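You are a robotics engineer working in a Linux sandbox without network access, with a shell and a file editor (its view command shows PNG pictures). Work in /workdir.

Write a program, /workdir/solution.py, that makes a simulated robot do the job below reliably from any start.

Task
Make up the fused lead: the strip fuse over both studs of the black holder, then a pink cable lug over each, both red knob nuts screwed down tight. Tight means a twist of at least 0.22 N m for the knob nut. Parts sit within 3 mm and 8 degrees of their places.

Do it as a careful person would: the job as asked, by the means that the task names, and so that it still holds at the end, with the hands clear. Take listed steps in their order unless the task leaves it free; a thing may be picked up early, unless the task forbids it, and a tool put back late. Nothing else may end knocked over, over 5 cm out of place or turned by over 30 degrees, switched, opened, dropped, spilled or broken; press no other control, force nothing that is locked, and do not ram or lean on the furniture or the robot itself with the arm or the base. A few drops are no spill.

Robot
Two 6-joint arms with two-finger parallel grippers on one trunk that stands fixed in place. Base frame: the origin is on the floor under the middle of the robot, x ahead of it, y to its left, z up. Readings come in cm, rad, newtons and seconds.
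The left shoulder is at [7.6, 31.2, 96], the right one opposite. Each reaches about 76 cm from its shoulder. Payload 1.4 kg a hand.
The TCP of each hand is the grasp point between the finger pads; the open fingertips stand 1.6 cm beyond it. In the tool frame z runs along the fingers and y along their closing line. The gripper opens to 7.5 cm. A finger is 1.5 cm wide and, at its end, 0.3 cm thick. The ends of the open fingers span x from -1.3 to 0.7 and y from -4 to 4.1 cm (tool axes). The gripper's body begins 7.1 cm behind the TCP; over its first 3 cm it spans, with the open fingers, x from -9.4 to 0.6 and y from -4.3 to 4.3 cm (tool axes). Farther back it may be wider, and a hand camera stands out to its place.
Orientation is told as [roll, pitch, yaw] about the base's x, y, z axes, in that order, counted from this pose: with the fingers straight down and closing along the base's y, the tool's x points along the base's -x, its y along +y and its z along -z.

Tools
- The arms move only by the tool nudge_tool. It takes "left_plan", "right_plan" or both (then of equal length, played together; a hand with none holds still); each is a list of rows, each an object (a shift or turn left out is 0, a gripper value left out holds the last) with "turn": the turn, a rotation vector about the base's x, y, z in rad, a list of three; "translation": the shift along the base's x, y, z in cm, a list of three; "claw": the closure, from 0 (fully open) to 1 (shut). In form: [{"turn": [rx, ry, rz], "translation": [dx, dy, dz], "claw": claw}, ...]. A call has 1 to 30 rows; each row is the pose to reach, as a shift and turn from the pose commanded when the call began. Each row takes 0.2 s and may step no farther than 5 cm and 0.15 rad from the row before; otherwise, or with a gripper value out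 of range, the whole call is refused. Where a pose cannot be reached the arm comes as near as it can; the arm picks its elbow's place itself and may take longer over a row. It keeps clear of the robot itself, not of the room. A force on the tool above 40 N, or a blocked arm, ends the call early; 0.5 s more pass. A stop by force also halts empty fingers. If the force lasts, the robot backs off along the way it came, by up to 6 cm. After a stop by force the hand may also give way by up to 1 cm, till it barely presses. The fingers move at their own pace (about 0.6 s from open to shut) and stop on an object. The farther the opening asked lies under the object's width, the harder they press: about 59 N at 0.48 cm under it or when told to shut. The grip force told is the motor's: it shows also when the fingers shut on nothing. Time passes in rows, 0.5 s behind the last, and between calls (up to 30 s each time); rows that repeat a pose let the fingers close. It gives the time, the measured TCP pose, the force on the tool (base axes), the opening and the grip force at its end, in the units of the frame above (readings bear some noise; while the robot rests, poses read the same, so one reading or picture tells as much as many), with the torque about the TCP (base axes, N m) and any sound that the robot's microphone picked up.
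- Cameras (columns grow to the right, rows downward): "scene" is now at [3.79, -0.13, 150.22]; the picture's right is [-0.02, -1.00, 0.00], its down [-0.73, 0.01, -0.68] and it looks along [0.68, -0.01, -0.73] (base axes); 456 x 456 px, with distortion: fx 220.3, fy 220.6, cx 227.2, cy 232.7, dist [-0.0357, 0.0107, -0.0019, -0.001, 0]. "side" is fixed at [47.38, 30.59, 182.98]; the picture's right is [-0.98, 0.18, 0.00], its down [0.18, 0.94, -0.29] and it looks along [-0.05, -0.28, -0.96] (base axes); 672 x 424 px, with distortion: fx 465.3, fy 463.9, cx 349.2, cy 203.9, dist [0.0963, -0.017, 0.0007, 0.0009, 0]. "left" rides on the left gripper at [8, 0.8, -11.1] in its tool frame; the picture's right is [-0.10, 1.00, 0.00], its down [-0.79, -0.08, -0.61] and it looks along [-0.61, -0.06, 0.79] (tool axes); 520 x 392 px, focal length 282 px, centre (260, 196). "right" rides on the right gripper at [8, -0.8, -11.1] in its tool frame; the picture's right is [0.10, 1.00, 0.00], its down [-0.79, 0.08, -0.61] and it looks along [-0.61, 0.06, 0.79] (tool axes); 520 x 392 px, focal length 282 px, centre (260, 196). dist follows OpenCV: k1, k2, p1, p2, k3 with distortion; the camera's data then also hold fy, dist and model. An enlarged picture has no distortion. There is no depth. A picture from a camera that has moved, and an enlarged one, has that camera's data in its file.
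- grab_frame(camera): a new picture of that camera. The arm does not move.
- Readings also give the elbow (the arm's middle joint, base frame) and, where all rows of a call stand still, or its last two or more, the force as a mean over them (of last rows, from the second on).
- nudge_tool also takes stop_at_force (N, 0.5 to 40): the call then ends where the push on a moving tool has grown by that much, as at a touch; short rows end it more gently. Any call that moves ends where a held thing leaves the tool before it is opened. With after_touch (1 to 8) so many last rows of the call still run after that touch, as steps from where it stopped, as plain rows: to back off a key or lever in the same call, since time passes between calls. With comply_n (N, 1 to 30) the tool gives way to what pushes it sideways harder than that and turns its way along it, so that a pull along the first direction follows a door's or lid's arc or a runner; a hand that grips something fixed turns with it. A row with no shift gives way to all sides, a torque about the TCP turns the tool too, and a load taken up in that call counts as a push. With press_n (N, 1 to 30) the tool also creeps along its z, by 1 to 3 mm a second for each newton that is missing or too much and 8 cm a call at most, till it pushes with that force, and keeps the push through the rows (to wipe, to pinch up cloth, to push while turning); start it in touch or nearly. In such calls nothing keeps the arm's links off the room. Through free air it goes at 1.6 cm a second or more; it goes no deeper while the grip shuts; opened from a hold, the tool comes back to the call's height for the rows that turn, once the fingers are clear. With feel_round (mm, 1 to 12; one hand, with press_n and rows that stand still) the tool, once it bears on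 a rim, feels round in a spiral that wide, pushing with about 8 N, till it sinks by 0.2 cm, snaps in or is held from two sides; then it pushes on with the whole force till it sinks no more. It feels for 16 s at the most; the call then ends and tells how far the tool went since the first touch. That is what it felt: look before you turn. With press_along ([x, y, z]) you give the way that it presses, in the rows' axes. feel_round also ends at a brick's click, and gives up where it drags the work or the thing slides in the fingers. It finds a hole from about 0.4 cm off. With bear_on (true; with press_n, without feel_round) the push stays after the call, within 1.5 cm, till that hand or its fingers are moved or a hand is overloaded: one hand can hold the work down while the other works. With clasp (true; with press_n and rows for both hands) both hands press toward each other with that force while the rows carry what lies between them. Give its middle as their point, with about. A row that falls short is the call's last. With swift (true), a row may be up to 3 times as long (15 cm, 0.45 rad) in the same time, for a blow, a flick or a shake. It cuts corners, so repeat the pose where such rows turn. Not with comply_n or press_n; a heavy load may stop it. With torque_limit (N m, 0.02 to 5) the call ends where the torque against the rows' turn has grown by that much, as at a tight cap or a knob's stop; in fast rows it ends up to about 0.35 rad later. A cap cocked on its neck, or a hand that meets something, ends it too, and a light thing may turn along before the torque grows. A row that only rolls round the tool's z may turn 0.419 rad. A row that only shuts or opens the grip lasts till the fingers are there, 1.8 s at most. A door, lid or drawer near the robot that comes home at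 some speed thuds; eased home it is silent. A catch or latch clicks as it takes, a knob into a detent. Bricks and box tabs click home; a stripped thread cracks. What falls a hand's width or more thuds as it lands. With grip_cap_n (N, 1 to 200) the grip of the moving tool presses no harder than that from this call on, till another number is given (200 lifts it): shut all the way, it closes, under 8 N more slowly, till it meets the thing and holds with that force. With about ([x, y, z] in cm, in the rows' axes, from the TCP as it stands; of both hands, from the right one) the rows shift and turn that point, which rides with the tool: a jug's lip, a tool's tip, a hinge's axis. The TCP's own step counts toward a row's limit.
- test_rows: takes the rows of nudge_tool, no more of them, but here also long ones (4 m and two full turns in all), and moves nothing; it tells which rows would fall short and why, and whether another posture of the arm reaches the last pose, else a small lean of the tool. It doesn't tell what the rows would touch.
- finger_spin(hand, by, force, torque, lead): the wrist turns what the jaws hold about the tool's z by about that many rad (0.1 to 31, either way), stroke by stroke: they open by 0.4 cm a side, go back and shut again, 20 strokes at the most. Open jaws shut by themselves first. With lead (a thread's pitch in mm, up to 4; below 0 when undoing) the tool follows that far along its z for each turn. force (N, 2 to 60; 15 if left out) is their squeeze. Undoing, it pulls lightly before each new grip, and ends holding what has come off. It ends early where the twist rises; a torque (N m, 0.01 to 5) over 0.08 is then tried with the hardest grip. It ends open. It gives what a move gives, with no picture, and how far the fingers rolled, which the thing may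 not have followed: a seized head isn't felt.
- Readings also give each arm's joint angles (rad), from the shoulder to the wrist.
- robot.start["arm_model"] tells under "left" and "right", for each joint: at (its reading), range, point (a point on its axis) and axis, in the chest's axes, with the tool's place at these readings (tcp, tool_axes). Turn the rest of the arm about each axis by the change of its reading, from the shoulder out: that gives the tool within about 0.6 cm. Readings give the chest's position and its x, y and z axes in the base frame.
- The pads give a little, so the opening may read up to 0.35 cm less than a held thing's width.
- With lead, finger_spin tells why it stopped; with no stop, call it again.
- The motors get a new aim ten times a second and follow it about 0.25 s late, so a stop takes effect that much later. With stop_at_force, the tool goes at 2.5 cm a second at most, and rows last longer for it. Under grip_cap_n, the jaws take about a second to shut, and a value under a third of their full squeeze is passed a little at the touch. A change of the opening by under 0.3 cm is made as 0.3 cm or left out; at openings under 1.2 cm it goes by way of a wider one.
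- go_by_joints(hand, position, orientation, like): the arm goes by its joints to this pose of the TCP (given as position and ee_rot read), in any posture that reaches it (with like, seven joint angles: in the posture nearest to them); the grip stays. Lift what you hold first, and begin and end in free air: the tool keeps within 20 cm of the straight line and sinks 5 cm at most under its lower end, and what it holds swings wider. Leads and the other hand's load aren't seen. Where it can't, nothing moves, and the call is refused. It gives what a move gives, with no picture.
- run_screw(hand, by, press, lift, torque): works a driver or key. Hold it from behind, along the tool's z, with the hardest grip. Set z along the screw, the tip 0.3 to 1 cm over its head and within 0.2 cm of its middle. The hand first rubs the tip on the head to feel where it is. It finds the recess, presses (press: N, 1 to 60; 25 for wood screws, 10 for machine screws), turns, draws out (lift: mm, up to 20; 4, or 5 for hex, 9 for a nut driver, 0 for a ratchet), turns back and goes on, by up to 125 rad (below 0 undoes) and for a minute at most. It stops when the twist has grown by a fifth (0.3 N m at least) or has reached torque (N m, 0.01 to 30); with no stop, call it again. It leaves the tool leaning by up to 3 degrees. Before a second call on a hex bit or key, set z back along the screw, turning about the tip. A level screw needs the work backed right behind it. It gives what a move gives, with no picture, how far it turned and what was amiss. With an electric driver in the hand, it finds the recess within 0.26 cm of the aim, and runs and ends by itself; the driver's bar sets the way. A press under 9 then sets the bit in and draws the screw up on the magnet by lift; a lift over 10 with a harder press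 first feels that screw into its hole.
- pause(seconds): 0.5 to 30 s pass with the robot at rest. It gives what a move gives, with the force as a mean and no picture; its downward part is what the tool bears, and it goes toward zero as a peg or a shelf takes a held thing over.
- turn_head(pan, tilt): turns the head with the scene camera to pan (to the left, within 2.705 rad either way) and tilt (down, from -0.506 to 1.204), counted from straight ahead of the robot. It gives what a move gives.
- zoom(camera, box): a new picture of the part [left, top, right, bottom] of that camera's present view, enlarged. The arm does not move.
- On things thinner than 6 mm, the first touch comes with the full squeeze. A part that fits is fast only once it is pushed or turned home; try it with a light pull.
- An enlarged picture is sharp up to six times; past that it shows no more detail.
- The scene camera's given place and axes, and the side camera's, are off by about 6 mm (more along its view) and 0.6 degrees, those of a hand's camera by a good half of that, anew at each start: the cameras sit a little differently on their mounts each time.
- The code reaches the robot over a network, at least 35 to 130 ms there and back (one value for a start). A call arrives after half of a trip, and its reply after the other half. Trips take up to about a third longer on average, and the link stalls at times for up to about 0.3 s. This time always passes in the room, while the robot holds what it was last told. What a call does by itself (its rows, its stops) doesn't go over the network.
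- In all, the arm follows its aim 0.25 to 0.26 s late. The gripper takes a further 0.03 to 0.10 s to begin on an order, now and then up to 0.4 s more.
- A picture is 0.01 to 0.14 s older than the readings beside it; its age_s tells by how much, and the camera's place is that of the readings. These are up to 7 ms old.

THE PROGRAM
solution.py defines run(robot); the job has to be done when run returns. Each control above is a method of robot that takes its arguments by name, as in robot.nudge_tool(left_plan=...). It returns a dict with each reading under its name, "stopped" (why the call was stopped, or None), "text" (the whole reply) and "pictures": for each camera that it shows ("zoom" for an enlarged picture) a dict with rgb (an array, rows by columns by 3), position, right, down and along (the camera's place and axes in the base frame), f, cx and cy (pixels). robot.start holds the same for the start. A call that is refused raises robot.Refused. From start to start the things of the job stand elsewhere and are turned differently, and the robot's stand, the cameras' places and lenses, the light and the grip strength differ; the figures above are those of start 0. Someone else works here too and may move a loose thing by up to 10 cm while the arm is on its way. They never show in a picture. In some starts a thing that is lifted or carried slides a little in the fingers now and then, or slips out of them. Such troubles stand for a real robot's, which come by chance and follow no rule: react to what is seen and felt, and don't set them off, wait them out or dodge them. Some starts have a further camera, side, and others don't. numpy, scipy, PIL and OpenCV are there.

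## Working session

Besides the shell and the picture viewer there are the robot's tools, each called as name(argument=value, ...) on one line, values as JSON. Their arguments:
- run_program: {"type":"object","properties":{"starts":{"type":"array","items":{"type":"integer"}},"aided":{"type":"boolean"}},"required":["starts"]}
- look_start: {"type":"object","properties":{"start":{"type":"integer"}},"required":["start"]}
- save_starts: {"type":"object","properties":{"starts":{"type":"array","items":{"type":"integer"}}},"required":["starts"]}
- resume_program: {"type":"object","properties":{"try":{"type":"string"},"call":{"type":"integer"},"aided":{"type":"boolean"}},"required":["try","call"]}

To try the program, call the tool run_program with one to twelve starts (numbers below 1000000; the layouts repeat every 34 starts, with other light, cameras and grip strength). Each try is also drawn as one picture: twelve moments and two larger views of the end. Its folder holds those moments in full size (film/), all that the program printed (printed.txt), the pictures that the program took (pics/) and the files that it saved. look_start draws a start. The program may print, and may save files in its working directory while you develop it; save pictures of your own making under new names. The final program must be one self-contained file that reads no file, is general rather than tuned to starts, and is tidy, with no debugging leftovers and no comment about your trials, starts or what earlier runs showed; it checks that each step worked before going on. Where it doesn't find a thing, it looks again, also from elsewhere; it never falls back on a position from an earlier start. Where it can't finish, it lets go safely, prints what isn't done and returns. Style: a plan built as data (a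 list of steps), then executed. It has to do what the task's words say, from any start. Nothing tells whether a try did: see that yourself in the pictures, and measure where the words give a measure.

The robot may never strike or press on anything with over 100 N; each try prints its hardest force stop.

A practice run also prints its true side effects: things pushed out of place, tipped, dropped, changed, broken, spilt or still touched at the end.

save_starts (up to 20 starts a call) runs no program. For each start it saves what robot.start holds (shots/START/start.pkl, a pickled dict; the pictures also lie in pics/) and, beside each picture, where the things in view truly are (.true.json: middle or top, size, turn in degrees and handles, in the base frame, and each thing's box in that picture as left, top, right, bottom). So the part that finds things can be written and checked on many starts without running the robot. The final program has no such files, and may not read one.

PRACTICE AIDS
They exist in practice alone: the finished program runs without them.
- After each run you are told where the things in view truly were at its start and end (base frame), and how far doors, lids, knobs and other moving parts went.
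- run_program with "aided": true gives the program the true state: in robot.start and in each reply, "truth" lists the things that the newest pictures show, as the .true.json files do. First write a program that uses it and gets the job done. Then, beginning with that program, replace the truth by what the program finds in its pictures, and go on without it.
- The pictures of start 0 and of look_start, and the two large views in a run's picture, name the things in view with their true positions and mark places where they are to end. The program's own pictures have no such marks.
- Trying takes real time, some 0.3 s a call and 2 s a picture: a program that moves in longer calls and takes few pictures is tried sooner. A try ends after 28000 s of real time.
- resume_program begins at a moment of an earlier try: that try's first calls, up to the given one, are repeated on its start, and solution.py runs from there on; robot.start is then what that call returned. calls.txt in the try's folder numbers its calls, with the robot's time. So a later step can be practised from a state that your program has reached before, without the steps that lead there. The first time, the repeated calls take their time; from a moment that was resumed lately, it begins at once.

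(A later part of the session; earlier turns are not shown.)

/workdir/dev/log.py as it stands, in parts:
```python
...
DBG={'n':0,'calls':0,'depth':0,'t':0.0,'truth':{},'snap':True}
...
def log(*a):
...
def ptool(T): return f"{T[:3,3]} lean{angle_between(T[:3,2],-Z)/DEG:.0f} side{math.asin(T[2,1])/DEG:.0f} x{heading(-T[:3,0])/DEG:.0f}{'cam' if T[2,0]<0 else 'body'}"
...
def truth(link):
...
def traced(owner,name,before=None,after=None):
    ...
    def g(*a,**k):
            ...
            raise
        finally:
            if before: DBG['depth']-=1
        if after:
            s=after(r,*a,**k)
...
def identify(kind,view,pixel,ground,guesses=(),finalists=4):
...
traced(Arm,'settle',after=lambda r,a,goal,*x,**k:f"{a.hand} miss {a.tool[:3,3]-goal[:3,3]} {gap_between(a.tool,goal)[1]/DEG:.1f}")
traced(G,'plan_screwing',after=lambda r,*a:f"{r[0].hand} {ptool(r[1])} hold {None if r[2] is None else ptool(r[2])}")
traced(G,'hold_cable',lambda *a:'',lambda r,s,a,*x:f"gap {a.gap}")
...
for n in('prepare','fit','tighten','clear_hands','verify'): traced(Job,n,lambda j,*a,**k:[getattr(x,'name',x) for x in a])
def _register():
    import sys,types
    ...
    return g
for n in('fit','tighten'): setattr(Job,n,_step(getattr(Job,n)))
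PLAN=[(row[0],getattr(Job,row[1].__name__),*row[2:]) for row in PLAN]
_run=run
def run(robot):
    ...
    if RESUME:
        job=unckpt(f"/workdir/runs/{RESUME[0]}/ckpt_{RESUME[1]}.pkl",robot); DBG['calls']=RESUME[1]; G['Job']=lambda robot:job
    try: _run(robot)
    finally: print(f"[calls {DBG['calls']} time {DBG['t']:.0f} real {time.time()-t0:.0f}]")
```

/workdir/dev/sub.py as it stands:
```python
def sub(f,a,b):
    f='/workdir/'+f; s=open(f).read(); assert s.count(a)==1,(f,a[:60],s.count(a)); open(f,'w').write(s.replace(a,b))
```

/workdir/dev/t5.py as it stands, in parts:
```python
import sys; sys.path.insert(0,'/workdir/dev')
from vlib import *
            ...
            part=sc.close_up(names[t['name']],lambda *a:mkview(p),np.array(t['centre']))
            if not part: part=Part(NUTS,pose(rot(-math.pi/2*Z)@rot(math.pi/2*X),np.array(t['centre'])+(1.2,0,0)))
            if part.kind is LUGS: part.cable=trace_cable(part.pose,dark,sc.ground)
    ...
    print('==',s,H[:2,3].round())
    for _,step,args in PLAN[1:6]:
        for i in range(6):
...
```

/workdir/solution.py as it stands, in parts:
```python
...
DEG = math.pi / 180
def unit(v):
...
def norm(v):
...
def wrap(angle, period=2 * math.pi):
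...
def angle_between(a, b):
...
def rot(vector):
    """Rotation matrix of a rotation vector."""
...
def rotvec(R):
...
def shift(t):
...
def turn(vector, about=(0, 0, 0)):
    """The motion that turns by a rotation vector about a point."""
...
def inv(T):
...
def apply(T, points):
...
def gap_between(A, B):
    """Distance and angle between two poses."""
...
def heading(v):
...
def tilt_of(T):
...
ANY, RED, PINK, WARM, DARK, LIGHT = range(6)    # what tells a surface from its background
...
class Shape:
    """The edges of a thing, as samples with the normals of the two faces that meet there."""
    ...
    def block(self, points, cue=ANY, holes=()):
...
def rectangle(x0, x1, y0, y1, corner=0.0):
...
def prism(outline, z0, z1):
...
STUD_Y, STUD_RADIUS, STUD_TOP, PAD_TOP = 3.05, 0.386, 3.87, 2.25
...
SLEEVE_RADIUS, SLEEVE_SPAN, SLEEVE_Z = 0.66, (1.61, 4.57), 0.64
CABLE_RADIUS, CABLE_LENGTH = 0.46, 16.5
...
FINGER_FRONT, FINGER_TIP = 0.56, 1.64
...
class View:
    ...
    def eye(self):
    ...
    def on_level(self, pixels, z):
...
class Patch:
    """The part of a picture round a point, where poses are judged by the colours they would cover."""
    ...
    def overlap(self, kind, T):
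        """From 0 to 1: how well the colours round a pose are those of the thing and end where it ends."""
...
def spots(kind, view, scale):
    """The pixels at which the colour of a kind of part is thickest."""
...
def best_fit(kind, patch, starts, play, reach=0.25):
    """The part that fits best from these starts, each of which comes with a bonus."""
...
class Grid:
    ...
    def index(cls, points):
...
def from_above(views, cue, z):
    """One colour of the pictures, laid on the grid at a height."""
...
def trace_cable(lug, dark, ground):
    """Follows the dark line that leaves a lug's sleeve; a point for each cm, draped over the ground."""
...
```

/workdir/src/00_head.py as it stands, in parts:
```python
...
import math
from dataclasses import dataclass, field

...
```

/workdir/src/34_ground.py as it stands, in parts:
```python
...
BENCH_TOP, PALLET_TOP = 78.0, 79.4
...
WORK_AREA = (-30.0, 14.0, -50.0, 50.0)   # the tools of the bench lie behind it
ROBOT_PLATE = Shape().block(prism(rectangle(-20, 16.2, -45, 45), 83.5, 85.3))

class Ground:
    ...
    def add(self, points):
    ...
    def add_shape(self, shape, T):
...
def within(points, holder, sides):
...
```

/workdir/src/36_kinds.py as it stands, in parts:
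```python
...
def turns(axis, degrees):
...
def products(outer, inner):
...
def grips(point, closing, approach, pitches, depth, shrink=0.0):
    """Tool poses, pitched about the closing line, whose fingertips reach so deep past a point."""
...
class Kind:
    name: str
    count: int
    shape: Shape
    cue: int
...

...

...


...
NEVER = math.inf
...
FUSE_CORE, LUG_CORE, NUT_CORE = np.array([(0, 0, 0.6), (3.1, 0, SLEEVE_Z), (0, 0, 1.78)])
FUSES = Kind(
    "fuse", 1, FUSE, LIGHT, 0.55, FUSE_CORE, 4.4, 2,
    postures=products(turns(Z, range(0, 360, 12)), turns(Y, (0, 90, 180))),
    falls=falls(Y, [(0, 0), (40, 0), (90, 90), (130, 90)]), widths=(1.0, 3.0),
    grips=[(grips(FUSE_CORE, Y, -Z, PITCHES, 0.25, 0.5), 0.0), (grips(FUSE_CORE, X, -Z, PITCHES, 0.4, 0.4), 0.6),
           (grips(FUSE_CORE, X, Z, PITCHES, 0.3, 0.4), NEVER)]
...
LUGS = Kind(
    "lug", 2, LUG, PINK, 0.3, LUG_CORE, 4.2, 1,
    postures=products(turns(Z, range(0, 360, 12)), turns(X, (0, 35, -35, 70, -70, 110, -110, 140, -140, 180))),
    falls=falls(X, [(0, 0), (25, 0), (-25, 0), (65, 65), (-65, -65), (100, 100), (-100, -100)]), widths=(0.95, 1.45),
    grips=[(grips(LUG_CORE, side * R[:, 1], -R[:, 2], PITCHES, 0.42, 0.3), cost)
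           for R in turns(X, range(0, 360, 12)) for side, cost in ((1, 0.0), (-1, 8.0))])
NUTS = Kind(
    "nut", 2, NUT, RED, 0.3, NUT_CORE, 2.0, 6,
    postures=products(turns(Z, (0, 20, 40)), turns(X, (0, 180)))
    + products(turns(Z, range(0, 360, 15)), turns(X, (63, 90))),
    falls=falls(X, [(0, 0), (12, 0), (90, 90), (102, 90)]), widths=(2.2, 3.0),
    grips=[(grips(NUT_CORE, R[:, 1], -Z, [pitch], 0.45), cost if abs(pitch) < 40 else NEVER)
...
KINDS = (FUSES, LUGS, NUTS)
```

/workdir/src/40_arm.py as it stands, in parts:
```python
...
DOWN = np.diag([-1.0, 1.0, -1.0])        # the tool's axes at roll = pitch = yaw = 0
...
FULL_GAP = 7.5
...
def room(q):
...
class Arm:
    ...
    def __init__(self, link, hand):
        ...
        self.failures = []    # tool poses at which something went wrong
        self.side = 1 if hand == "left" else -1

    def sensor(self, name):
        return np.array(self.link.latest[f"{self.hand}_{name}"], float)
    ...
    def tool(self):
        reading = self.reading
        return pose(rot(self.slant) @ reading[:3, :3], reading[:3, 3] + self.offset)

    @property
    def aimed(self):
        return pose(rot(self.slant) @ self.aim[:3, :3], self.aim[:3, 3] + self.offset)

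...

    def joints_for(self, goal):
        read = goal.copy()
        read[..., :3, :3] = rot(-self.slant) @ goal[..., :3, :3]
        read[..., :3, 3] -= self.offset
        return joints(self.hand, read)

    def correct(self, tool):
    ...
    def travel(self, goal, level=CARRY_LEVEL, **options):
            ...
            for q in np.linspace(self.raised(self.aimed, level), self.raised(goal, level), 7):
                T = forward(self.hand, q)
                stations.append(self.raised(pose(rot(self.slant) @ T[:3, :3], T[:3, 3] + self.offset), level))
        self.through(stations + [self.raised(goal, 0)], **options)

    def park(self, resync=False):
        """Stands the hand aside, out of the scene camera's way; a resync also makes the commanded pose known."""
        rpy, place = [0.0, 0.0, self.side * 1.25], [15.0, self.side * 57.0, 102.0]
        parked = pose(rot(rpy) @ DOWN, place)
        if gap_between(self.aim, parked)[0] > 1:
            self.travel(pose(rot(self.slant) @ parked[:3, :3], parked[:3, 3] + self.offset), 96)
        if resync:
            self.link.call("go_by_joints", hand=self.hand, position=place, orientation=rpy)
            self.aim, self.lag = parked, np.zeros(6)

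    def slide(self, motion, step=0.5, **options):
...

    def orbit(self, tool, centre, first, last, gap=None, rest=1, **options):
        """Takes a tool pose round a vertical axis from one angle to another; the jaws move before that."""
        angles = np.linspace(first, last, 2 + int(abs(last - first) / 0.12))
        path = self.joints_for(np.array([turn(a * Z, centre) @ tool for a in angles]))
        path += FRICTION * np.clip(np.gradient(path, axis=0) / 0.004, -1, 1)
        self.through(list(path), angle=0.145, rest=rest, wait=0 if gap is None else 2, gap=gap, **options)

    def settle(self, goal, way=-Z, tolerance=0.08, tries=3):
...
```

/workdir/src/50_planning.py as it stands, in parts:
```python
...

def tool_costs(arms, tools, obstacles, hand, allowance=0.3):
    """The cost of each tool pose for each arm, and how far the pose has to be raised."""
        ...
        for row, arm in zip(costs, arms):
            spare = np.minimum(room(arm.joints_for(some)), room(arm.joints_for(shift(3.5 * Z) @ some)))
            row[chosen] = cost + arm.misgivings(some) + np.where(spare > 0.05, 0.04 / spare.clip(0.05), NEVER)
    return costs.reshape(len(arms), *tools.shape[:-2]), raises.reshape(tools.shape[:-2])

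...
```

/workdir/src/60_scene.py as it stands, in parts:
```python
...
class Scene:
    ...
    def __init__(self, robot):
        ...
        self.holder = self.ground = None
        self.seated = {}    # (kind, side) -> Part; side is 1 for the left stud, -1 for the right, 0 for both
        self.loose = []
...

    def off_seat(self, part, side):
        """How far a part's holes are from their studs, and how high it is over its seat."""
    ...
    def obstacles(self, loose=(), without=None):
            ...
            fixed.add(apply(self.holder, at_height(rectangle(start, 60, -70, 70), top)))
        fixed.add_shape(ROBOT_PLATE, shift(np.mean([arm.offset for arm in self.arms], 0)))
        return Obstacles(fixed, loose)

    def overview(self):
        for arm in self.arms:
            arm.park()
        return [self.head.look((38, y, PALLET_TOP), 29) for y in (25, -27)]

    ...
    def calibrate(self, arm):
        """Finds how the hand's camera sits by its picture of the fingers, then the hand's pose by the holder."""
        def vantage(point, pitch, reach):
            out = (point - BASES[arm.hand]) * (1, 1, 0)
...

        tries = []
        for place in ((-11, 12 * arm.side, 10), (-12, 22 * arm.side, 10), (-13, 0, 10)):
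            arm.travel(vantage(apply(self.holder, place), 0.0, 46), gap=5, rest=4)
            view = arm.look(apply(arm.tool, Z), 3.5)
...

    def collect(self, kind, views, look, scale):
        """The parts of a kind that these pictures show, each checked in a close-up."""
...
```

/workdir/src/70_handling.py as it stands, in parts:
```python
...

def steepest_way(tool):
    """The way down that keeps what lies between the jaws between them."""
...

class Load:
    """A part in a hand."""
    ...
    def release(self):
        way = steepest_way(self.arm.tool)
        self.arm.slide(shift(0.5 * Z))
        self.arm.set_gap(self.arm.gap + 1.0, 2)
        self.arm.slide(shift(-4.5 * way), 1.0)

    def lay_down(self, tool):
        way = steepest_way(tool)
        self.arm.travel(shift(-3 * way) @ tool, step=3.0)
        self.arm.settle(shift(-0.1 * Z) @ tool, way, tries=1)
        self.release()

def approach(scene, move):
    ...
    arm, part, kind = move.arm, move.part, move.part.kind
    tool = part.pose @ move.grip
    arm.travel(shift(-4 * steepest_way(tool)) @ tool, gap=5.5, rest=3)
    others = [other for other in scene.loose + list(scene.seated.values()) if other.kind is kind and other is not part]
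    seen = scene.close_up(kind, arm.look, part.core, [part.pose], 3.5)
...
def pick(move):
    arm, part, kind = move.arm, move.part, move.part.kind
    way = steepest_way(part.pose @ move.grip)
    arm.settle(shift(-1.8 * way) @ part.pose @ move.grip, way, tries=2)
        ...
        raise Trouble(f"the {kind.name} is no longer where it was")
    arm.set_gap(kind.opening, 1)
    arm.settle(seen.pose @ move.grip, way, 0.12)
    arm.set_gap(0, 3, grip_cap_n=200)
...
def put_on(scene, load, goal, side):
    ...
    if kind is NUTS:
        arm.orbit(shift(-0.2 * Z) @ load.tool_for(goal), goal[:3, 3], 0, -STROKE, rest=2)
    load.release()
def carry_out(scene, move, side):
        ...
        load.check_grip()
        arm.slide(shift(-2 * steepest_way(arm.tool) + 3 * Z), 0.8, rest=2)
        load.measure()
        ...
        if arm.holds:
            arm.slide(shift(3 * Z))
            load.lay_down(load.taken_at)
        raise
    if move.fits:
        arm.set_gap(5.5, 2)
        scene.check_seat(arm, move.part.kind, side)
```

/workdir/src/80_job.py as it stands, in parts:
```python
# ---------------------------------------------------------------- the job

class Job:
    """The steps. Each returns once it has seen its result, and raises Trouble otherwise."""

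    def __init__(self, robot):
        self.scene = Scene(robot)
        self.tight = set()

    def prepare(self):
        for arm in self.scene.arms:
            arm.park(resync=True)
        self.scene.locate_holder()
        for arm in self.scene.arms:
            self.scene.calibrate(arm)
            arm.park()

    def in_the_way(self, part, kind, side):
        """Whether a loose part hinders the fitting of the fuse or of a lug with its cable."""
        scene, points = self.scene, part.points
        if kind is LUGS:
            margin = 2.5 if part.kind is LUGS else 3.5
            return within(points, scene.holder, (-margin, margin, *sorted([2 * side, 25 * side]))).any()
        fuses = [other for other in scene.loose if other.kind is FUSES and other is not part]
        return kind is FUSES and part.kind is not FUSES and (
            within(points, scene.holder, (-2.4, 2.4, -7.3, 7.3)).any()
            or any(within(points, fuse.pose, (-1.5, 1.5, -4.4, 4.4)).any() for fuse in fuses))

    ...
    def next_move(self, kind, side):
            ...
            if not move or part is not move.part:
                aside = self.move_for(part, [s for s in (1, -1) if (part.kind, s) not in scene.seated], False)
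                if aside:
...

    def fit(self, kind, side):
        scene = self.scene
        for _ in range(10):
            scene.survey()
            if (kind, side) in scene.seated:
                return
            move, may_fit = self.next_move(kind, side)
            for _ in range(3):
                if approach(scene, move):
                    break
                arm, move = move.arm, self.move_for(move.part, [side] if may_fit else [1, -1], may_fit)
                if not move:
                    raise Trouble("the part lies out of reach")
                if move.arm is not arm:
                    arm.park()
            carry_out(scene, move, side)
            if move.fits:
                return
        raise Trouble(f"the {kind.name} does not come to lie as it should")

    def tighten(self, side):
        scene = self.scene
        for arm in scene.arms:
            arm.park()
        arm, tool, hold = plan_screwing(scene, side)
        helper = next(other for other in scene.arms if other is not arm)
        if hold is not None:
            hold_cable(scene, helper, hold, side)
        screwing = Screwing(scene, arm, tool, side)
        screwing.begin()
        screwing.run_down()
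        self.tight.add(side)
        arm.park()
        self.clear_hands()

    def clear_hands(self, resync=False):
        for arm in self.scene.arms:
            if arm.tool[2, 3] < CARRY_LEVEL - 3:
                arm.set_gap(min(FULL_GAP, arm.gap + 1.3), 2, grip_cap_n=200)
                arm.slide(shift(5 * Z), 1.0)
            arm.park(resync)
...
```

View /tmp/m.png

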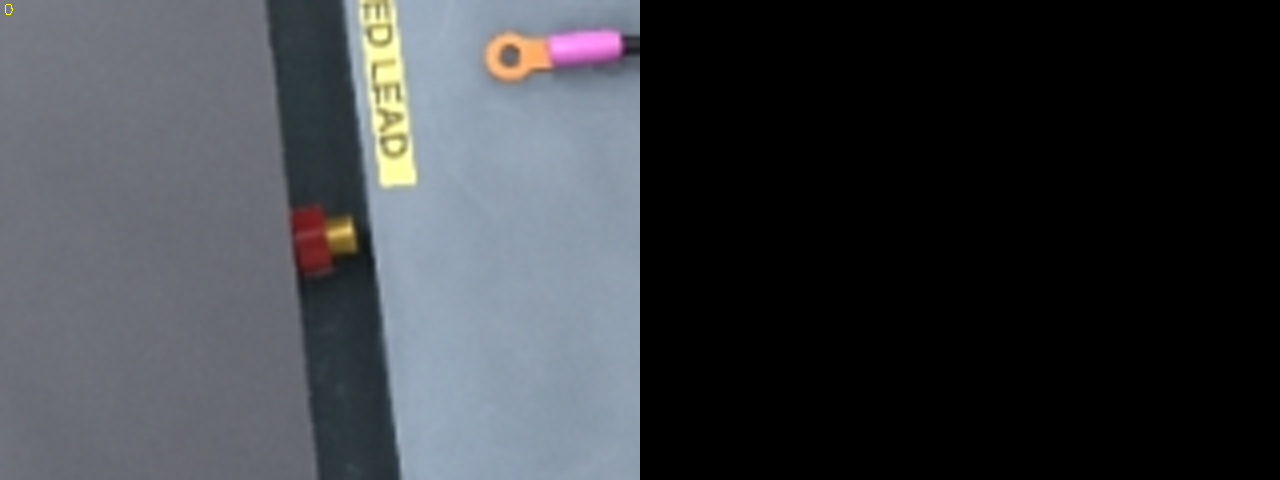

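```bash
cd /workdir && cp -r src /tmp/src_old && python3 - <<'EOF'
import sys; sys.path.insert(0,'dev')
from sub import sub
# ---- arm
sub('src/34_ground.py',"ROBOT_PLATE = Shape().block(prism(rectangle(-20, 16.2, -45, 45), 83.5, 85.3))",
"PLATE_EDGE, PLATE_SPAN = 15.1, (83.5, 85.3)    # of the plate that the arms stand on\nROBOT_PLATE = Shape().block(prism(rectangle(-20, PLATE_EDGE + 1, -45, 45), *PLATE_SPAN))")
sub('src/40_arm.py','''    def joints_for(self, goal):
        read = goal.copy()
        read[..., :3, :3] = rot(-self.slant) @ goal[..., :3, :3]
        read[..., :3, 3] -= self.offset
        return joints(self.hand, read)
''','''    def as_true(self, read):
        return pose(rot(self.slant) @ read[:3, :3], read[:3, 3] + self.offset)

    def as_read(self, goal):
        read = goal.copy()
        read[..., :3, :3] = rot(-self.slant) @ goal[..., :3, :3]
        read[..., :3, 3] -= self.offset
        return read

    def joints_for(self, goal):
        return joints(self.hand, self.as_read(goal))

    def way_in(self, tool):
        """The way down that keeps what lies between the jaws between them; it slants in under the robot's plate."""
        near = np.clip((PLATE_EDGE + 6.5 + self.offset[0] - tool[..., 0, 3:]) / 4, 0, 1)
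        way, closing = -Z - 0.8 * near * X, tool[..., :3, 1]
        return unit(way - np.sum(way * closing, -1, keepdims=True) * closing)

    def backed_off(self, tool, distance):
        backed = tool.copy()
        backed[..., :3, 3] -= distance * self.way_in(tool)
        return backed
''')
sub('src/40_arm.py','''        reading = self.reading
        return pose(rot(self.slant) @ reading[:3, :3], reading[:3, 3] + self.offset)
''','''        return self.as_true(self.reading)
''')
sub('src/40_arm.py',"return pose(rot(self.slant) @ self.aim[:3, :3], self.aim[:3, 3] + self.offset)","return self.as_true(self.aim)")
sub('src/40_arm.py','''                T = forward(self.hand, q)
                stations.append(self.raised(pose(rot(self.slant) @ T[:3, :3], T[:3, 3] + self.offset), level))
''','''                stations.append(self.raised(self.as_true(forward(self.hand, q)), level))
''')
sub('src/40_arm.py',"self.travel(pose(rot(self.slant) @ parked[:3, :3], parked[:3, 3] + self.offset), 96)","self.travel(self.as_true(parked), 96)")
sub('src/40_arm.py','''    def orbit(self, tool, centre, first, last, gap=None, rest=1, **options):
        """Takes a tool pose round a vertical axis from one angle to another; the jaws move before that."""
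        angles = np.linspace(first, last, 2 + int(abs(last - first) / 0.12))
        path = self.joints_for(np.array([turn(a * Z, centre) @ tool for a in angles]))
        path += FRICTION * np.clip(np.gradient(path, axis=0) / 0.004, -1, 1)
        self.through(list(path), angle=0.145, rest=rest, wait=0 if gap is None else 2, gap=gap, **options)
''','''    def withdraw(self, distance, **options):
        self.slide(shift(-distance * self.way_in(self.aimed)), 0.9, **options)

    def follow(self, tools, gap=None, **options):
        """Passes through tool poses, making up for the joints' friction; the jaws move before that."""
        path = self.joints_for(np.array(tools))
        path += FRICTION * np.clip(np.gradient(path, axis=0) / 0.004, -1, 1)
        self.through(list(path), angle=0.145, rest=2, wait=0 if gap is None else 2, gap=gap, **options)

    def orbit(self, tool, centre, first, last, **options):
        """Takes a tool pose round a vertical axis from one angle to another."""
        angles = np.linspace(first, last, 2 + int(abs(last - first) / 0.12))
        self.follow([turn(a * Z, centre) @ tool for a in angles], **options)
''')
# ---- planning
sub('src/50_planning.py','''def tool_costs(arms''','''def off_robot(arm, tools, hand):
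    """How much room the hand has to spare to the robot's plate and to its arm's base, in place and on the way there."""
    spare, near = np.full(len(tools), 9.0), tools[:, 0, 3] - arm.offset[0] < PLATE_EDGE + 20
    points = np.concatenate(hand)
    wanted = np.where(points[:, 2] > -6, 1.8, 1.1)
    for distance, low in ((0, PLATE_SPAN[0]), (2, PLATE_SPAN[0]), (4, 0)):
        x, y, z = np.moveaxis(spread(arm.as_read(arm.backed_off(tools[near], distance)), points), -1, 0)
        plate = np.hypot((x - PLATE_EDGE).clip(0), z - z.clip(low, PLATE_SPAN[1])) - wanted
        base = np.hypot(x - BASES[arm.hand][0], y - BASES[arm.hand][1]) - 7.5
        spare[near] = np.minimum(spare[near], np.minimum(plate, base).min(-1))
    return spare


def tool_costs(arms''')
sub('src/50_planning.py','''            spare = np.minimum(room(arm.joints_for(some)), room(arm.joints_for(shift(3.5 * Z) @ some)))
            row[chosen] = cost + arm.misgivings(some) + np.where(spare > 0.05, 0.04 / spare.clip(0.05), NEVER)
''','''            spare = np.minimum(room(arm.joints_for(some)), room(arm.joints_for(arm.backed_off(some, 3.5))))
            good = (spare > 0.05) & (cost < NEVER)
            clear = off_robot(arm, some[good], hand)
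            row[chosen[good]] = (cost[good] + arm.misgivings(some[good]) + 0.04 / spare[good]
                                 + np.where(clear > 0, (1.5 - clear).clip(0), NEVER))
''')
EOF
python3 - <<'EOF'
s=open('/workdir/src/60_scene.py').read()
a=s.index('    def collect(self'); 
head=s[:a]
head=head.replace("        fixed.add_shape(ROBOT_PLATE, shift(np.mean([arm.offset for arm in self.arms], 0)))\n","")
head=head.replace('''    def off_seat(self, part, side):''','''    def stud(self, side):
        return apply(self.holder, side * STUD_Y * Y)

    def at_stud(self, part, side):
        """Whether a part lies about where it would on its stud."""
        out = (part.core - self.stud(side)) * (1, 1, 0)
        if part.kind is LUGS:
            return abs(norm(out) - LUG_CORE[0]) < 0.9 and abs(unit(out) @ part.pose[:3, 0]) > 0.9
        return norm(out) < 1.1

    def off_seat(self, part, side):''')
tail='''    def collect(self, kind, views, look, scale, known=()):
        """The known parts of a kind, and those that these pictures show besides, each checked in a close-up."""
        guesses = [self.seat(kind, side) for side in kind.sides]
        rough = [identify(kind, view, pixel, self.ground, guesses, 2)
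                 for view in views for pixel in spots(kind, view, scale)
                 if within(view.on_level(pixel, PALLET_TOP + 1), self.holder, WORK_AREA)]
        parts = list(known)
        for guess in sorted(rough, key=lambda part: -part.trust):
            if guess.trust > RECOGNISED and len(parts) < len(kind.sides) and is_new(guess, parts):
                part = self.close_up(kind, look, guess.core, guesses)
                if part.trust > TRUSTED and is_new(part, parts, 2.5 if known else 1.2):
                    parts.append(part)
        return parts

    def search(self, kind):
        """Looks with the hands' cameras till they show a loose part that the scene camera does not."""
        known = [part for part in self.loose + list(self.seated.values()) if part.kind is kind]
        for (x, y), arm in itertools.product(((25, 2), (25, 24), (38, 10), (36, 38)), self.arms):
            place = np.array([x, y * arm.side, 97.0])
            way = rot(heading(place - BASES[arm.hand]) * Z) @ rot(0.3 * Y) @ DOWN
            arm.travel(pose(way, place), gap=FULL_GAP, rest=3)
            view = arm.look()
            found = self.collect(kind, [view], arm.look, view.f / 30, known)[len(known):]
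            arm.park()
            if found:
                self.loose += found
                return

    def survey(self):
        """Finds the loose parts afresh; raises Trouble if one of them has come off its seat."""
        views, before = self.overview(), set(self.seated)
        self.loose = []
        for kind, upper in zip(KINDS, KINDS[1:] + (None,)):
            sides = [side for side in kind.sides if (kind, side) in self.seated]
            pinned = [side for side in sides if any(key[0] is upper and side * key[1] >= 0 for key in self.seated)]
            if len(pinned) < len(kind.sides):
                parts = self.collect(kind, views, self.head.look, 7)
                loose = [part for part in parts if not any(self.at_stud(part, side) for side in sides)]
                for side in set(sides) - set(pinned):
                    if len(loose) + len(sides) > len(kind.sides) and not any(self.at_stud(part, side) for part in parts):
                        del self.seated[kind, side]
                self.loose += loose
        for side in LUGS.sides:
            if (NUTS, side) in self.seated:
                self.swing(side)
        dark = from_above(views, DARK, PALLET_TOP + CABLE_RADIUS)
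        for part in self.loose + list(self.seated.values()):
            if part.kind is LUGS:
                part.cable = trace_cable(part.pose, dark, self.ground)
        if before != set(self.seated):
            raise Trouble("a part has left its seat")

    def swing(self, side):
        """How far the lug under a nut is turned from pointing along the holder, by the scene camera."""
        view = self.head.look(self.stud(side) + 3 * Z, 7)
        view.cover += [(part.kind.shape, part.pose) for part in self.seated.values() if part.kind is NUTS]
        patch = Patch(view, self.stud(side) + 3 * Z, 5.5)
        nut = self.seated[NUTS, side].pose[2, 3] - PALLET_TOP - TIGHT_LEVEL
        poses = [shift((0.12 + max(0.0, 0.6 * nut)) * Z) @ self.seat(LUGS, side, yaw) @ turn(max(0.0, 0.2 * nut) * Y)
                 for yaw in np.arange(-150, 151, 4) * DEG]
        start = max(poses, key=lambda T: patch.overlap(LUGS, T))
        lug = best_fit(LUGS, patch, [(0, start)], (0.02, 0.02, 0.02, 0.01, 0.01, 0.2), 0.15)
        if lug.trust < RECOGNISED:
            raise Trouble("the lug is not to be seen under its nut")
        lug.cable = apply(lug.pose, np.arange(5, 21)[:, None] * X + SLEEVE_Z * Z)
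        self.seated[LUGS, side] = lug
        return wrap(heading(lug.core - self.stud(side)) - heading(self.seat(LUGS, side)[:3, 0]))

    def check_seat(self, arm, kind, side):
        """Looks at a seat with a hand's camera, and notes the part if it is there."""
        known = self.seated.get((kind, side))
        view = self.register(arm, None if known else (kind, inv(arm.tool) @ self.seat(kind, side)))
        guesses = [self.seat(kind, side)]
        if kind is NUTS:
            guesses = [shift(-drop * Z) @ self.seat(kind, side, yaw * DEG) for drop in (0, 0.6) for yaw in (0, 20, 40)]
        if kind is LUGS:
            guesses += [self.seat(kind, side, yaw * DEG) @ turn(0.12 * Y, 4 * X) for yaw in (-24, -12, 0, 12, 24)]
        patch = Patch(view, apply(guesses[0], kind.core), kind.radius + 1.2)
        part = best_fit(kind, patch, [(0, T) for T in guesses], (0.2, 0.2, 0.4, 0.08, 0.08, 0.2))
        aside, above = self.off_seat(part, side)
        if part.trust < RECOGNISED or aside > 0.35 or above > (1.2 if kind is LUGS else 0.7) or tilt_of(part.pose) > 0.35:
            self.seated.pop((kind, side), None)
            raise Trouble(f"the {kind.name} is not on its seat")
        self.seated[kind, side] = part
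        return part

    def inspect(self, kind, side):
        """Brings the nearer hand's camera over a seat to check it."""
        arm = min(self.arms, key=lambda arm: norm(self.stud(side) - BASES[arm.hand]))
        arm.travel(vantage(arm, self.stud(side) + 8.5 * Z, -0.1, 48), gap=5.5, rest=3)
        self.register(arm, doubt=1.2)
        return self.check_seat(arm, kind, side)


def vantage(arm, point, pitch, reach):
    """A tool pose from which the hand's camera looks out over a point; it stays within a reach of the arm's base."""
    out = (point - BASES[arm.hand]) * (1, 1, 0)
    return pose(rot(heading(out) * Z) @ rot(pitch * Y) @ DOWN, point - unit(out) * max(0.0, norm(out) - reach))


def is_new(part, parts, distance=1.2):
    return all(norm((part.core - other.core)[:2]) > distance for other in parts)


'''
a=head.index("        def vantage(point"); b=head.index("        tries = []")
head=head[:a]+head[b:]
head=head.replace("vantage(apply","vantage(arm, apply")
open('/workdir/src/60_scene.py','w').write(head+tail)
s=open('/workdir/src/36_kinds.py').read()
s=s.replace("    count: int\n","    sides: tuple        # its seats: 1 is the left stud, -1 the right one, 0 both\n").replace('"fuse", 1,','"fuse", (0,),').replace('"lug", 2,','"lug", (1, -1),').replace('"nut", 2,','"nut", (1, -1),')
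open('/workdir/src/36_kinds.py','w').write(s)
s=open('/workdir/src/60_scene.py').read().replace("# (kind, side) -> Part; side is 1 for the left stud, -1 for the right, 0 for both","# (kind, side) -> Part")
open('/workdir/src/60_scene.py','w').write(s)
EOF
cat > src/75_screwing.py <<'EOF'
# ---------------------------------------------------------------- screwing down

STROKE, PITCH = 60 * DEG, 0.125
SQUEEZE, TIGHT_TWIST = 40, 0.38    # N on the knob; N m beyond what the wrist shows while the nut runs free
SCREW_GRIPS = np.array(grips(NUT_CORE, Y, -Z, range(-48, 33, 4), 0.42, 0.45))


class Screwing:
    """A hand that turns a nut a sixth of a turn at a time."""

    def __init__(self, scene, side):
        self.scene, self.side, self.stud = scene, side, scene.stud(side)
        self.height = 0.0    # of the nut over the level at which it is tight
        self.drift, self.free_twists = np.zeros(3), []
        self.arm, self.tool = self.choose_grip(scene.arms)

    def choose_grip(self, arms):
        """The best hand, and its pose on two flats of the tight knob at the start of a stroke."""
        scene, nut = self.scene, self.scene.seated[NUTS, self.side]
        upright = pose(rot(heading(nut.pose[:3, 0]) * Z), self.stud + (TIGHT_LEVEL + 0.2) * Z)
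        tools = (upright @ np.array([pose(R) for R in turns(Z, range(0, 360, 15))]))[:, None] @ SCREW_GRIPS
        costs = tool_costs(arms, tools, scene.obstacles(without=nut), hand_points(2.5, NUTS.opening))[0]
        costs += 0.6 * (tools[..., :3, 1] @ scene.seated[LUGS, self.side].pose[:3, 0]) ** 2    # off the lug's sleeve
        costs = np.maximum.reduce([np.roll(costs, k, 1) for k in range(5)])[:, ::4]
        a, s, k = np.unravel_index(costs.argmin(), costs.shape)
        if costs[a, s, k] == NEVER:
            raise Trouble("no hand can turn the nut")
        return arms[a], shift(-0.2 * Z) @ tools[4 * s, k]

    @property
    def level_tool(self):
        return shift(max(0.0, self.height) * Z) @ self.tool

    def look(self):
        self.height = self.scene.check_seat(self.arm, NUTS, self.side).pose[2, 3] - PALLET_TOP - TIGHT_LEVEL

    def begin(self, angle=0.0):
        """Puts the open fingers round the knob, at an angle of the stroke."""
        arm, turned = self.arm, turn(angle * Z, self.stud)
        arm.travel(shift(4.5 * Z) @ turned @ self.tool, gap=NUTS.opening, rest=3)
        self.scene.register(arm, doubt=1.2)
        self.look()
        self.tool = self.choose_grip([arm])[1]
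        arm.settle(shift(3 * Z) @ turned @ self.tool, tries=2)
        self.scene.register(arm)
        arm.settle(turned @ self.level_tool)

    def end(self):
        self.arm.set_gap(NUTS.opening, 2, grip_cap_n=200)
        self.arm.slide(shift(4.5 * Z), 0.8, rest=3)
        self.look()

    def turn_knob(self, first, last, squeeze=None):
        """Turns from one angle of the stroke to another, gripping first if a squeeze is given; returns the twist."""
        grip = {"gap": 0, "grip_cap_n": squeeze} if squeeze else {}
        self.arm.orbit(self.level_tool, self.stud, first, last, **grip)
        if not NUTS.widths[0] < self.arm.gap < NUTS.widths[1]:
            raise Trouble("the fingers have lost the knob")
        self.height += PITCH * (last - first) / (2 * math.pi)
        return float(self.arm.sensor("wrist_torque")[2])

    def go_back(self, first, last):
        self.arm.orbit(shift(self.drift) @ self.level_tool, self.stud + self.drift, first, last, gap=NUTS.opening)
        wanted = turn(last * Z, self.stud) @ self.level_tool
        self.drift = np.clip(self.drift + 0.6 * (wanted[:3, 3] - self.arm.tool[:3, 3]), -0.8, 0.8)

    def stroke(self, steps):
        """Grips, turns on in so many steps and goes back open; stops and returns True where the twist is reached."""
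        angles = np.linspace(0, -STROKE, steps + 1)
        for first, last in zip(angles, angles[1:]):
            twist = self.turn_knob(first, last, None if first else SQUEEZE)
            if twist - min(0.2, np.median(self.free_twists[-24:] or [0.2])) > TIGHT_TWIST:
                return True
            self.free_twists.append(twist)
        self.go_back(-STROKE, 0)
        return False

    def tighten(self):
        """Turns in whole strokes while the nut is seen to be high, then in short steps till it is tight."""
        self.begin()
        for _ in range(6):
            count = min(12, int((self.height - 0.15) / PITCH * 2 * math.pi / STROKE))
            if any(self.stroke(1 if count > 2 else 4) for _ in range(count if count > 2 else 12)):
                self.end()
                if self.height < 0.3:
                    return
                self.loosen(6)
                raise Trouble("the nut binds before it is down")
            self.look()
        raise Trouble("the nut does not get tight")

    def loosen(self, strokes):
        self.begin(-STROKE)
        for done in range(strokes):
            if done:
                self.go_back(0, -STROKE)
            self.turn_knob(-STROKE, 0, 200)
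        self.end()


def fork_poses(stud, headings, down, sign):
    """Tool poses that point one way and straddle a cable as it swings round its stud."""
    cables = np.c_[np.cos(headings), np.sin(headings), 0 * headings]
    return [pose(np.c_[np.cross(closing, down), closing, down], stud + 6.5 * cable + 3.1 * Z + (0.9 - FINGER_TIP) * down)
            for cable, closing in zip(cables, sign * unit(np.cross(down, cables)))]


def swing_lug(scene, side, angle):
    """Leads the cable round the stud between the open fingers: by an angle, or by as much of it as a hand can."""
    lug, stud = scene.seated[LUGS, side], scene.stud(side)
    downs = [-R[:, 2] for R in [np.eye(3)] + products(turns(Z, range(0, 360, 30)), turns(Y, range(10, 51, 10)))]
    for share in (1, 0.5, 0.25):
        headings = heading(lug.core - stud) + np.linspace(0, share * angle, 3 + int(abs(share * angle) / 0.15))
        paths = np.array([fork_poses(stud, headings, down, sign) for down in downs for sign in (1, -1)])
        costs = tool_costs(scene.arms, paths, scene.obstacles(without=lug), hand_points(1.1, 3.0))[0].max(2)
        a, k = np.unravel_index(costs.argmin(), costs.shape)
        if costs[a, k] < NEVER:
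            break
    else:
        raise Trouble("no hand can reach the cable")
    arm, path = scene.arms[a], paths[k]
    way = arm.way_in(path[0])
    arm.travel(arm.backed_off(path[0], 4), gap=3.0, rest=3)
    scene.register(arm, doubt=1.2)
    arm.settle(path[0], way, 0.15, 2)
    arm.follow(path, gap=2 * CABLE_RADIUS + 0.3)
    arm.set_gap(3.0, 2)
    arm.withdraw(5)


EOF
python3 - <<'EOF'
import sys; sys.path.insert(0,'/workdir/dev')
from sub import sub
f='src/70_handling.py'
s=open('/workdir/'+f).read(); a=s.index('def steepest_way'); b=s.index('class Load'); open('/workdir/'+f,'w').write(s[:a]+s[b:])
sub(f,'''        way = steepest_way(self.arm.tool)
        self.arm.slide(shift(0.5 * Z))
        self.arm.set_gap(self.arm.gap + 1.0, 2)
        self.arm.slide(shift(-4.5 * way), 1.0)
''','''        self.arm.slide(shift(0.5 * Z))
        self.arm.set_gap(self.arm.gap + 1.0, 2)
        self.arm.withdraw(4.5, rest=3)
''')
sub(f,'''        way = steepest_way(tool)
        self.arm.travel(shift(-3 * way) @ tool, step=3.0)
        self.arm.settle(shift(-0.1 * Z) @ tool, way, tries=1)
''','''        self.arm.travel(self.arm.backed_off(tool, 4), step=3.0)
        self.arm.settle(shift(-0.1 * Z) @ tool, self.arm.way_in(tool), tries=1)
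''')
sub(f,'''    tool = part.pose @ move.grip
    arm.travel(shift(-4 * steepest_way(tool)) @ tool, gap=5.5, rest=3)
''','''    arm.travel(arm.backed_off(part.pose @ move.grip, 4), gap=kind.opening, rest=3)
''')
sub(f,"way = steepest_way(part.pose @ move.grip)","way = arm.way_in(part.pose @ move.grip)")
sub(f,"    arm.set_gap(kind.opening, 1)\n","")
sub(f,"0, -STROKE, rest=2)","0, -STROKE)")
sub(f,"arm.slide(shift(-2 * steepest_way(arm.tool) + 3 * Z), 0.8, rest=2)","arm.withdraw(5, rest=2)")
sub(f,'''        arm.set_gap(5.5, 2)
''','')
sub(f,"            arm.slide(shift(3 * Z))\n","            arm.withdraw(3)\n")
f='src/80_job.py'
s=open('/workdir/'+f).read()
a=s.index('    def in_the_way'); b=s.index('    def fit(self')
mid=s[a:b].replace("[s for s in (1, -1) if (part.kind, s) not in scene.seated]","scene.free_sides(part.kind)")
open('/workdir/'+f,'w').write('''# ---------------------------------------------------------------- the job

SWING_LIMIT = 5.5 * DEG    # how far a clamped lug may point off the holder's line


class Job:
    """The steps. Each works toward a goal, which counts as reached only once it has been seen or felt."""

    def __init__(self, robot):
        self.scene = Scene(robot)
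        self.marks = set()
        self.aimed_swing = {1: 0.0, -1: 0.0}
        self.straightened = set()

    @property
    def reached(self):
        return self.marks | set(self.scene.seated)

    def prepare(self):
        self.clear_hands()
        self.scene.locate_holder()
        for arm in self.scene.arms:
            self.scene.calibrate(arm)
            arm.park()
        self.marks.add("ready")

'''+mid+'''    def fit(self, kind, side):
        """Makes one move toward getting a part onto its seat."""
        scene = self.scene
        self.marks -= {("tight", side), ("straight", side)}
        scene.survey()
        if any(part.kind is kind and scene.off_seat(part, side)[0] < 0.6 for part in scene.loose):
            try:
                scene.inspect(kind, side)
                return
            except Trouble:
                scene.survey()
        if not any(part.kind is kind for part in scene.loose):
            scene.search(kind)
        move, may_fit = self.next_move(kind, side)
        for _ in range(3):
            arm, tool = move.arm, move.part.pose @ move.grip
            try:
                if approach(scene, move):
                    return carry_out(scene, move, side)
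            except Trouble:
                arm.failures.append(tool)
                raise
            move = self.move_for(move.part, [side] if may_fit else scene.free_sides(move.part.kind), may_fit)
            if not move:
                raise Trouble("the part lies out of reach")
            if move.arm is not arm:
                arm.park()
        raise Trouble("the part looks different each time")

    def tighten(self, side):
        self.scene.park()
        self.scene.swing(side)
        screwing = Screwing(self.scene, side)
        try:
            screwing.tighten()
        except Trouble:
            screwing.arm.failures.append(screwing.tool)
            raise
        self.marks.add(("tight", side))

    def straighten(self, side):
        """A turning nut drags its lug round: if so, eases the nut and leads the lug back, to be tightened again."""
        scene = self.scene
        scene.park()
        swing = scene.swing(side)
        if abs(swing) < SWING_LIMIT:
            return self.marks.add(("straight", side))
        if side in self.straightened:
            self.aimed_swing[side] = float(np.clip(self.aimed_swing[side] - swing, -0.3, 0.6))
        self.straightened.discard(side)
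        self.marks.discard(("tight", side))
        Screwing(scene, side).loosen(1)
        for _ in range(5):
            scene.park()
            angle = self.aimed_swing[side] - scene.swing(side)
            if abs(angle) < 0.6 * SWING_LIMIT:
                return self.straightened.add(side)
            swing_lug(scene, side, angle)

    def check(self):
        self.scene.survey()
        self.marks.add("checked")

    def clear_hands(self):
        """Lets go, lifts the hands off the work and stands them aside."""
        for arm in self.scene.arms:
            if arm.tool[2, 3] < CARRY_LEVEL - 3:
                with suppress(Trouble):
                    arm.set_gap(min(FULL_GAP, arm.gap + 1.3) if arm.holds else arm.gap, 2, grip_cap_n=200)
                    arm.withdraw(4)
            with suppress(Trouble):
                arm.park()
            with suppress(Trouble):
                arm.resync()


@dataclass(frozen=True)
class Step:
    name: str
    goal: object
    action: object
    arguments: tuple = ()
    attempts: int = 6
    needed: bool = True    # whether the job has to stop if the goal is not reached


PLAN = [
    Step("find the holder and calibrate the hands", "ready", Job.prepare),
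    Step("put the fuse over both studs", (FUSES, 0), Job.fit, (FUSES, 0), 16),
    Step("put a lug over the left stud", (LUGS, 1), Job.fit, (LUGS, 1), 16),
    Step("put a lug over the right stud", (LUGS, -1), Job.fit, (LUGS, -1), 16),
    Step("start a nut on the left stud", (NUTS, 1), Job.fit, (NUTS, 1), 16),
    Step("start a nut on the right stud", (NUTS, -1), Job.fit, (NUTS, -1), 16),
    Step("screw the left nut down tight", ("tight", 1), Job.tighten, (1,), 10),
    Step("set the left lug straight", ("straight", 1), Job.straighten, (1,), 4, needed=False),
    Step("screw the right nut down tight", ("tight", -1), Job.tighten, (-1,), 10),
    Step("set the right lug straight", ("straight", -1), Job.straighten, (-1,), 4, needed=False),
    Step("check the lead with the hands clear", "checked", Job.check),
]


def run(robot):
    job, attempts = Job(robot), Counter()
    while True:
        undone = [step for step in PLAN if step.goal not in job.reached]
        step = next((step for step in undone if step.needed or attempts[step] < step.attempts), None)
        if step is None or attempts[step] == step.attempts:
            break
        attempts[step] += 1
        try:
            step.action(job, *step.arguments)
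        except Trouble as trouble:
            print(f"Trying to {step.name}: {trouble}.")
            job.clear_hands()
    if undone:
        job.clear_hands()
    print("Not done: " + "; ".join(step.name for step in undone) + "." if undone else "The fused lead is made up.")
''')
sub('src/00_head.py',"from dataclasses","from collections import Counter\nfrom contextlib import suppress\nfrom dataclasses")
sub('src/40_arm.py','''    def park(self, resync=False):
        """Stands the hand aside, out of the scene camera's way; a resync also makes the commanded pose known."""
        rpy, place = [0.0, 0.0, self.side * 1.25], [15.0, self.side * 57.0, 102.0]
        parked = pose(rot(rpy) @ DOWN, place)
        if gap_between(self.aim, parked)[0] > 1:
            self.travel(self.as_true(parked), 96)
        if resync:
            self.link.call("go_by_joints", hand=self.hand, position=place, orientation=rpy)
            self.aim, self.lag = parked, np.zeros(6)
''','''    def park(self):
        """Stands the hand aside, out of the scene camera's way."""
        if gap_between(self.aim, self.parked)[0] > 1:
            self.travel(self.as_true(self.parked), 96)

    def resync(self):
        """Parks by the joints, which makes the commanded pose known again after a stop."""
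        self.link.call("go_by_joints", hand=self.hand, position=self.parked[:3, 3].tolist(),
                       orientation=rotvec(self.parked[:3, :3] @ DOWN).tolist())
        self.aim, self.lag = self.parked, np.zeros(6)
''')
sub('src/40_arm.py','''        self.side = 1 if hand == "left" else -1
''','''        self.side = 1 if hand == "left" else -1
        self.parked = pose(rot(1.25 * self.side * Z) @ DOWN, (15, 57 * self.side, 102))
''')
sub('src/60_scene.py','''    def overview(self):
        for arm in self.arms:
            arm.park()
''','''    def park(self):
        for arm in self.arms:
            arm.park()

    def overview(self):
        self.park()
''')
sub('src/60_scene.py','''    def at_stud(self''','''    def free_sides(self, kind):
        return [side for side in kind.sides if (kind, side) not in self.seated]

    def at_stud(self''')
# ---- dev logger
f='dev/log.py'
s=open('/workdir/'+f).read()
a=s.index("traced(G,'plan_screwing'"); b=s.index("def _register")
s=s[:a]+'''traced(Screwing,'choose_grip',after=lambda r,*a:f"{r[0].hand} {ptool(r[1])}")
traced(Screwing,'begin',lambda *a:''); traced(Screwing,'loosen',lambda s,n:n)
def _tk(r,s,first,last,sq=None):
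    s.tw=getattr(s,'tw',[])+[f"{r:.2f}"]; s.gg=s.arm.gap
    if last>first: return f"back {r} gap{s.arm.gap}"
traced(Screwing,'turn_knob',after=_tk)
def _st(r,s,n):
    t=' '.join(s.tw[-n:]) if not r else ' '.join(s.tw[-6:]); return f"{'TIGHT' if r else ''} gap{s.gg} tw {t} h{s.height:.2f} drift{s.drift}"
traced(Screwing,'stroke',after=_st)
traced(Scene,'swing',after=lambda r,s,side:f"{side} {r/DEG:.1f}")
traced(Scene,'inspect',lambda s,k,side:k.name)
traced(G,'swing_lug',lambda s,side,a:f"{a/DEG:.0f}")
traced(Arm,'follow',after=lambda r,a,tools,gap=None,**k:f"{a.hand} {ptool(tools[0])} .. {ptool(tools[-1])} miss {a.tool[:3,3]-tools[-1][:3,3]} gap{a.gap}" if gap and gap<2 else None)
for n in('prepare','fit','tighten','straighten','clear_hands','check'): traced(Job,n,lambda j,*a,**k:[getattr(x,'name',x) for x in a])
'''+s[b:]
s=s.replace("for n in('fit','tighten'): setattr","for n in('fit','tighten','straighten'): setattr")
s=s.replace("PLAN=[(row[0],getattr(Job,row[1].__name__),*row[2:]) for row in PLAN]","import dataclasses\nPLAN=[dataclasses.replace(s,action=getattr(Job,s.action.__name__)) for s in PLAN]")
s=s.replace('''    finally: print(f"[calls''','''    finally:
        if 'truth' in robot.start and 'link' in DBG: truth(DBG['link'])
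        print(f"[calls''')
open('/workdir/'+f,'w').write(s)
EOF
sed -i 's/^    for _,step,args in PLAN\[1:6\]:/    for args in [p.arguments for p in PLAN[1:6]]:/; /for side in (1,-1):/,$d' dev/t5.py && cat >> dev/t5.py <<'EOF'
    for side in (1,-1):
        s=Screwing(sc,side); print('  screw',side,s.arm.hand,f"lean{angle_between(s.tool[:3,2],-Z)/DEG:.0f}")
EOF
sed -i "s/if not part: part=Part(NUTS,pose(rot(-math.pi\/2\*Z)@rot(math.pi\/2\*X),np.array(t\['centre'\])+(1.2,0,0)))/if part.trust<.6: part=Part(NUTS,pose(rot(-math.pi\/2*Z)@rot(math.pi\/2*X),np.array(t['centre'])+(1.2,0,0)+sc.arms[0].offset))/" dev/t5.py
./mk.sh dev/log.py && python3 -c "
import runpy; runpy.run_path('solution.py')"; rm -f log.txt; timeout 550 python3 dev/t5.py 73 78 80 82 84 100 101
```

```text
== 73 [42. -8.]
  lug 1 | nut [37. 11.] t1 left lean1/side-0/cam/room0.72 -> [ 28. -12.] tilt0 lean0/side0/body/room0.42 c2.5 0.7s
  lug -1 | lug [ 23. -15.] t36 right lean33/side24/body/room0.22 -> FIT tilt0 lean23/side-12/body/room0.35 c2.2 0.0s
  screw 1 right lean4
  screw -1 right lean4
== 78 [38. -3.]
  nut -1 | nut [ 17. -11.] t90 right lean27/side0/body/room0.66 -> [ 30. -19.] tilt90 lean27/side0/body/room0.76 c7.7 0.6s
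  nut -1 | nut [ 30. -19.] t90 left lean45/side0/cam/room1.32 -> [30. 13.] tilt12 lean33/side0/body/room0.78 c4.2 0.6s
  screw 1 left lean0
  screw -1 right lean4
== 80 [38. -8.]
  lug 1 | lug [27.  0.] t68 right lean21/side20/body/room0.27 -> [ 27. -20.] tilt25 lean23/side-23/body/room0.30 c4.6 0.9s
  lug 1 | nut [42. 14.] t2 left lean2/side-2/cam/room0.67 -> [24.  8.] tilt0 lean0/side0/body/room0.82 c2.4 0.7s
  screw 1 right lean4
  screw -1 right lean4
== 82 [38. -3.]
  lug -1 | lug [48. 22.] t122 left lean26/side-26/body/room0.45 -> [30.  9.] tilt65 lean31/side31/body/room0.90 c9.4 0.4s
  lug -1 | lug [30.  9.] t65 left lean17/side-17/body/room0.62 -> [30.  9.] tilt25 lean23/side23/body/room0.33 c4.6 0.4s
  screw 1 left lean0
  screw -1 right lean4
== 84 [54.  2.]
  fuse 0 | lug [37.  2.] t1 left lean1/side1/cam/room0.55 -> [46. 10.] tilt0 lean0/side0/body/room0.54 c2.9 0.2s
  fuse 0 | fuse [ 56. -17.] t2 right lean32/side-2/cam/room1.20 -> FIT tilt0 lean30/side0/cam/room0.57 c2.3 0.0s
  screw 1 left lean20
  screw -1 right lean24
== 100 [43. -3.]
  nut 1 | nut [49. 29.] t65 left lean38/side-2/body/room0.51 -> FIT tilt0 lean27/side0/cam/room0.95 c2.3 0.6s
  nut -1 | nut [40. 32.] t178 left lean35/side-1/body/room0.80 -> [ 35. -19.] tilt102 lean42/side-0/cam/room0.97 c8.6 0.6s
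  nut -1 | nut [ 35. -19.] t102 right lean39/side-0/body/room0.65 -> [ 35. -11.] tilt12 lean51/side-0/cam/room0.69 c4.9 0.6s
  screw 1 left lean12
  screw -1 right lean4
== 101 [37. -3.]
  lug 1 | nut [35.  8.] t1 left lean1/side0/cam/room0.70 -> [29. -3.] tilt0 lean0/side0/body/room0.63 c2.4 1.1s
  lug 1 | lug [30. 22.] t2 left lean10/side-2/body/room0.73 -> FIT tilt0 lean10/side-0/body/room0.13 c2.0 0.4s
  lug -1 | lug [47. -9.] t135 left lean18/side15/cam/room0.42 -> [26.  5.] tilt100 lean22/side-20/cam/room0.61 c11.6 0.4s
  lug -1 | lug [26.  5.] t100 left lean16/side16/body/room0.98 -> [26. 13.] tilt65 lean19/side-19/body/room0.55 c7.7 0.4s
  lug -1 | lug [26. 13.] t65 left lean17/side17/body/room0.67 -> [26. 13.] tilt25 lean23/side-23/body/room0.48 c4.4 0.4s
  screw 1 left lean8
  screw -1 right lean4
```

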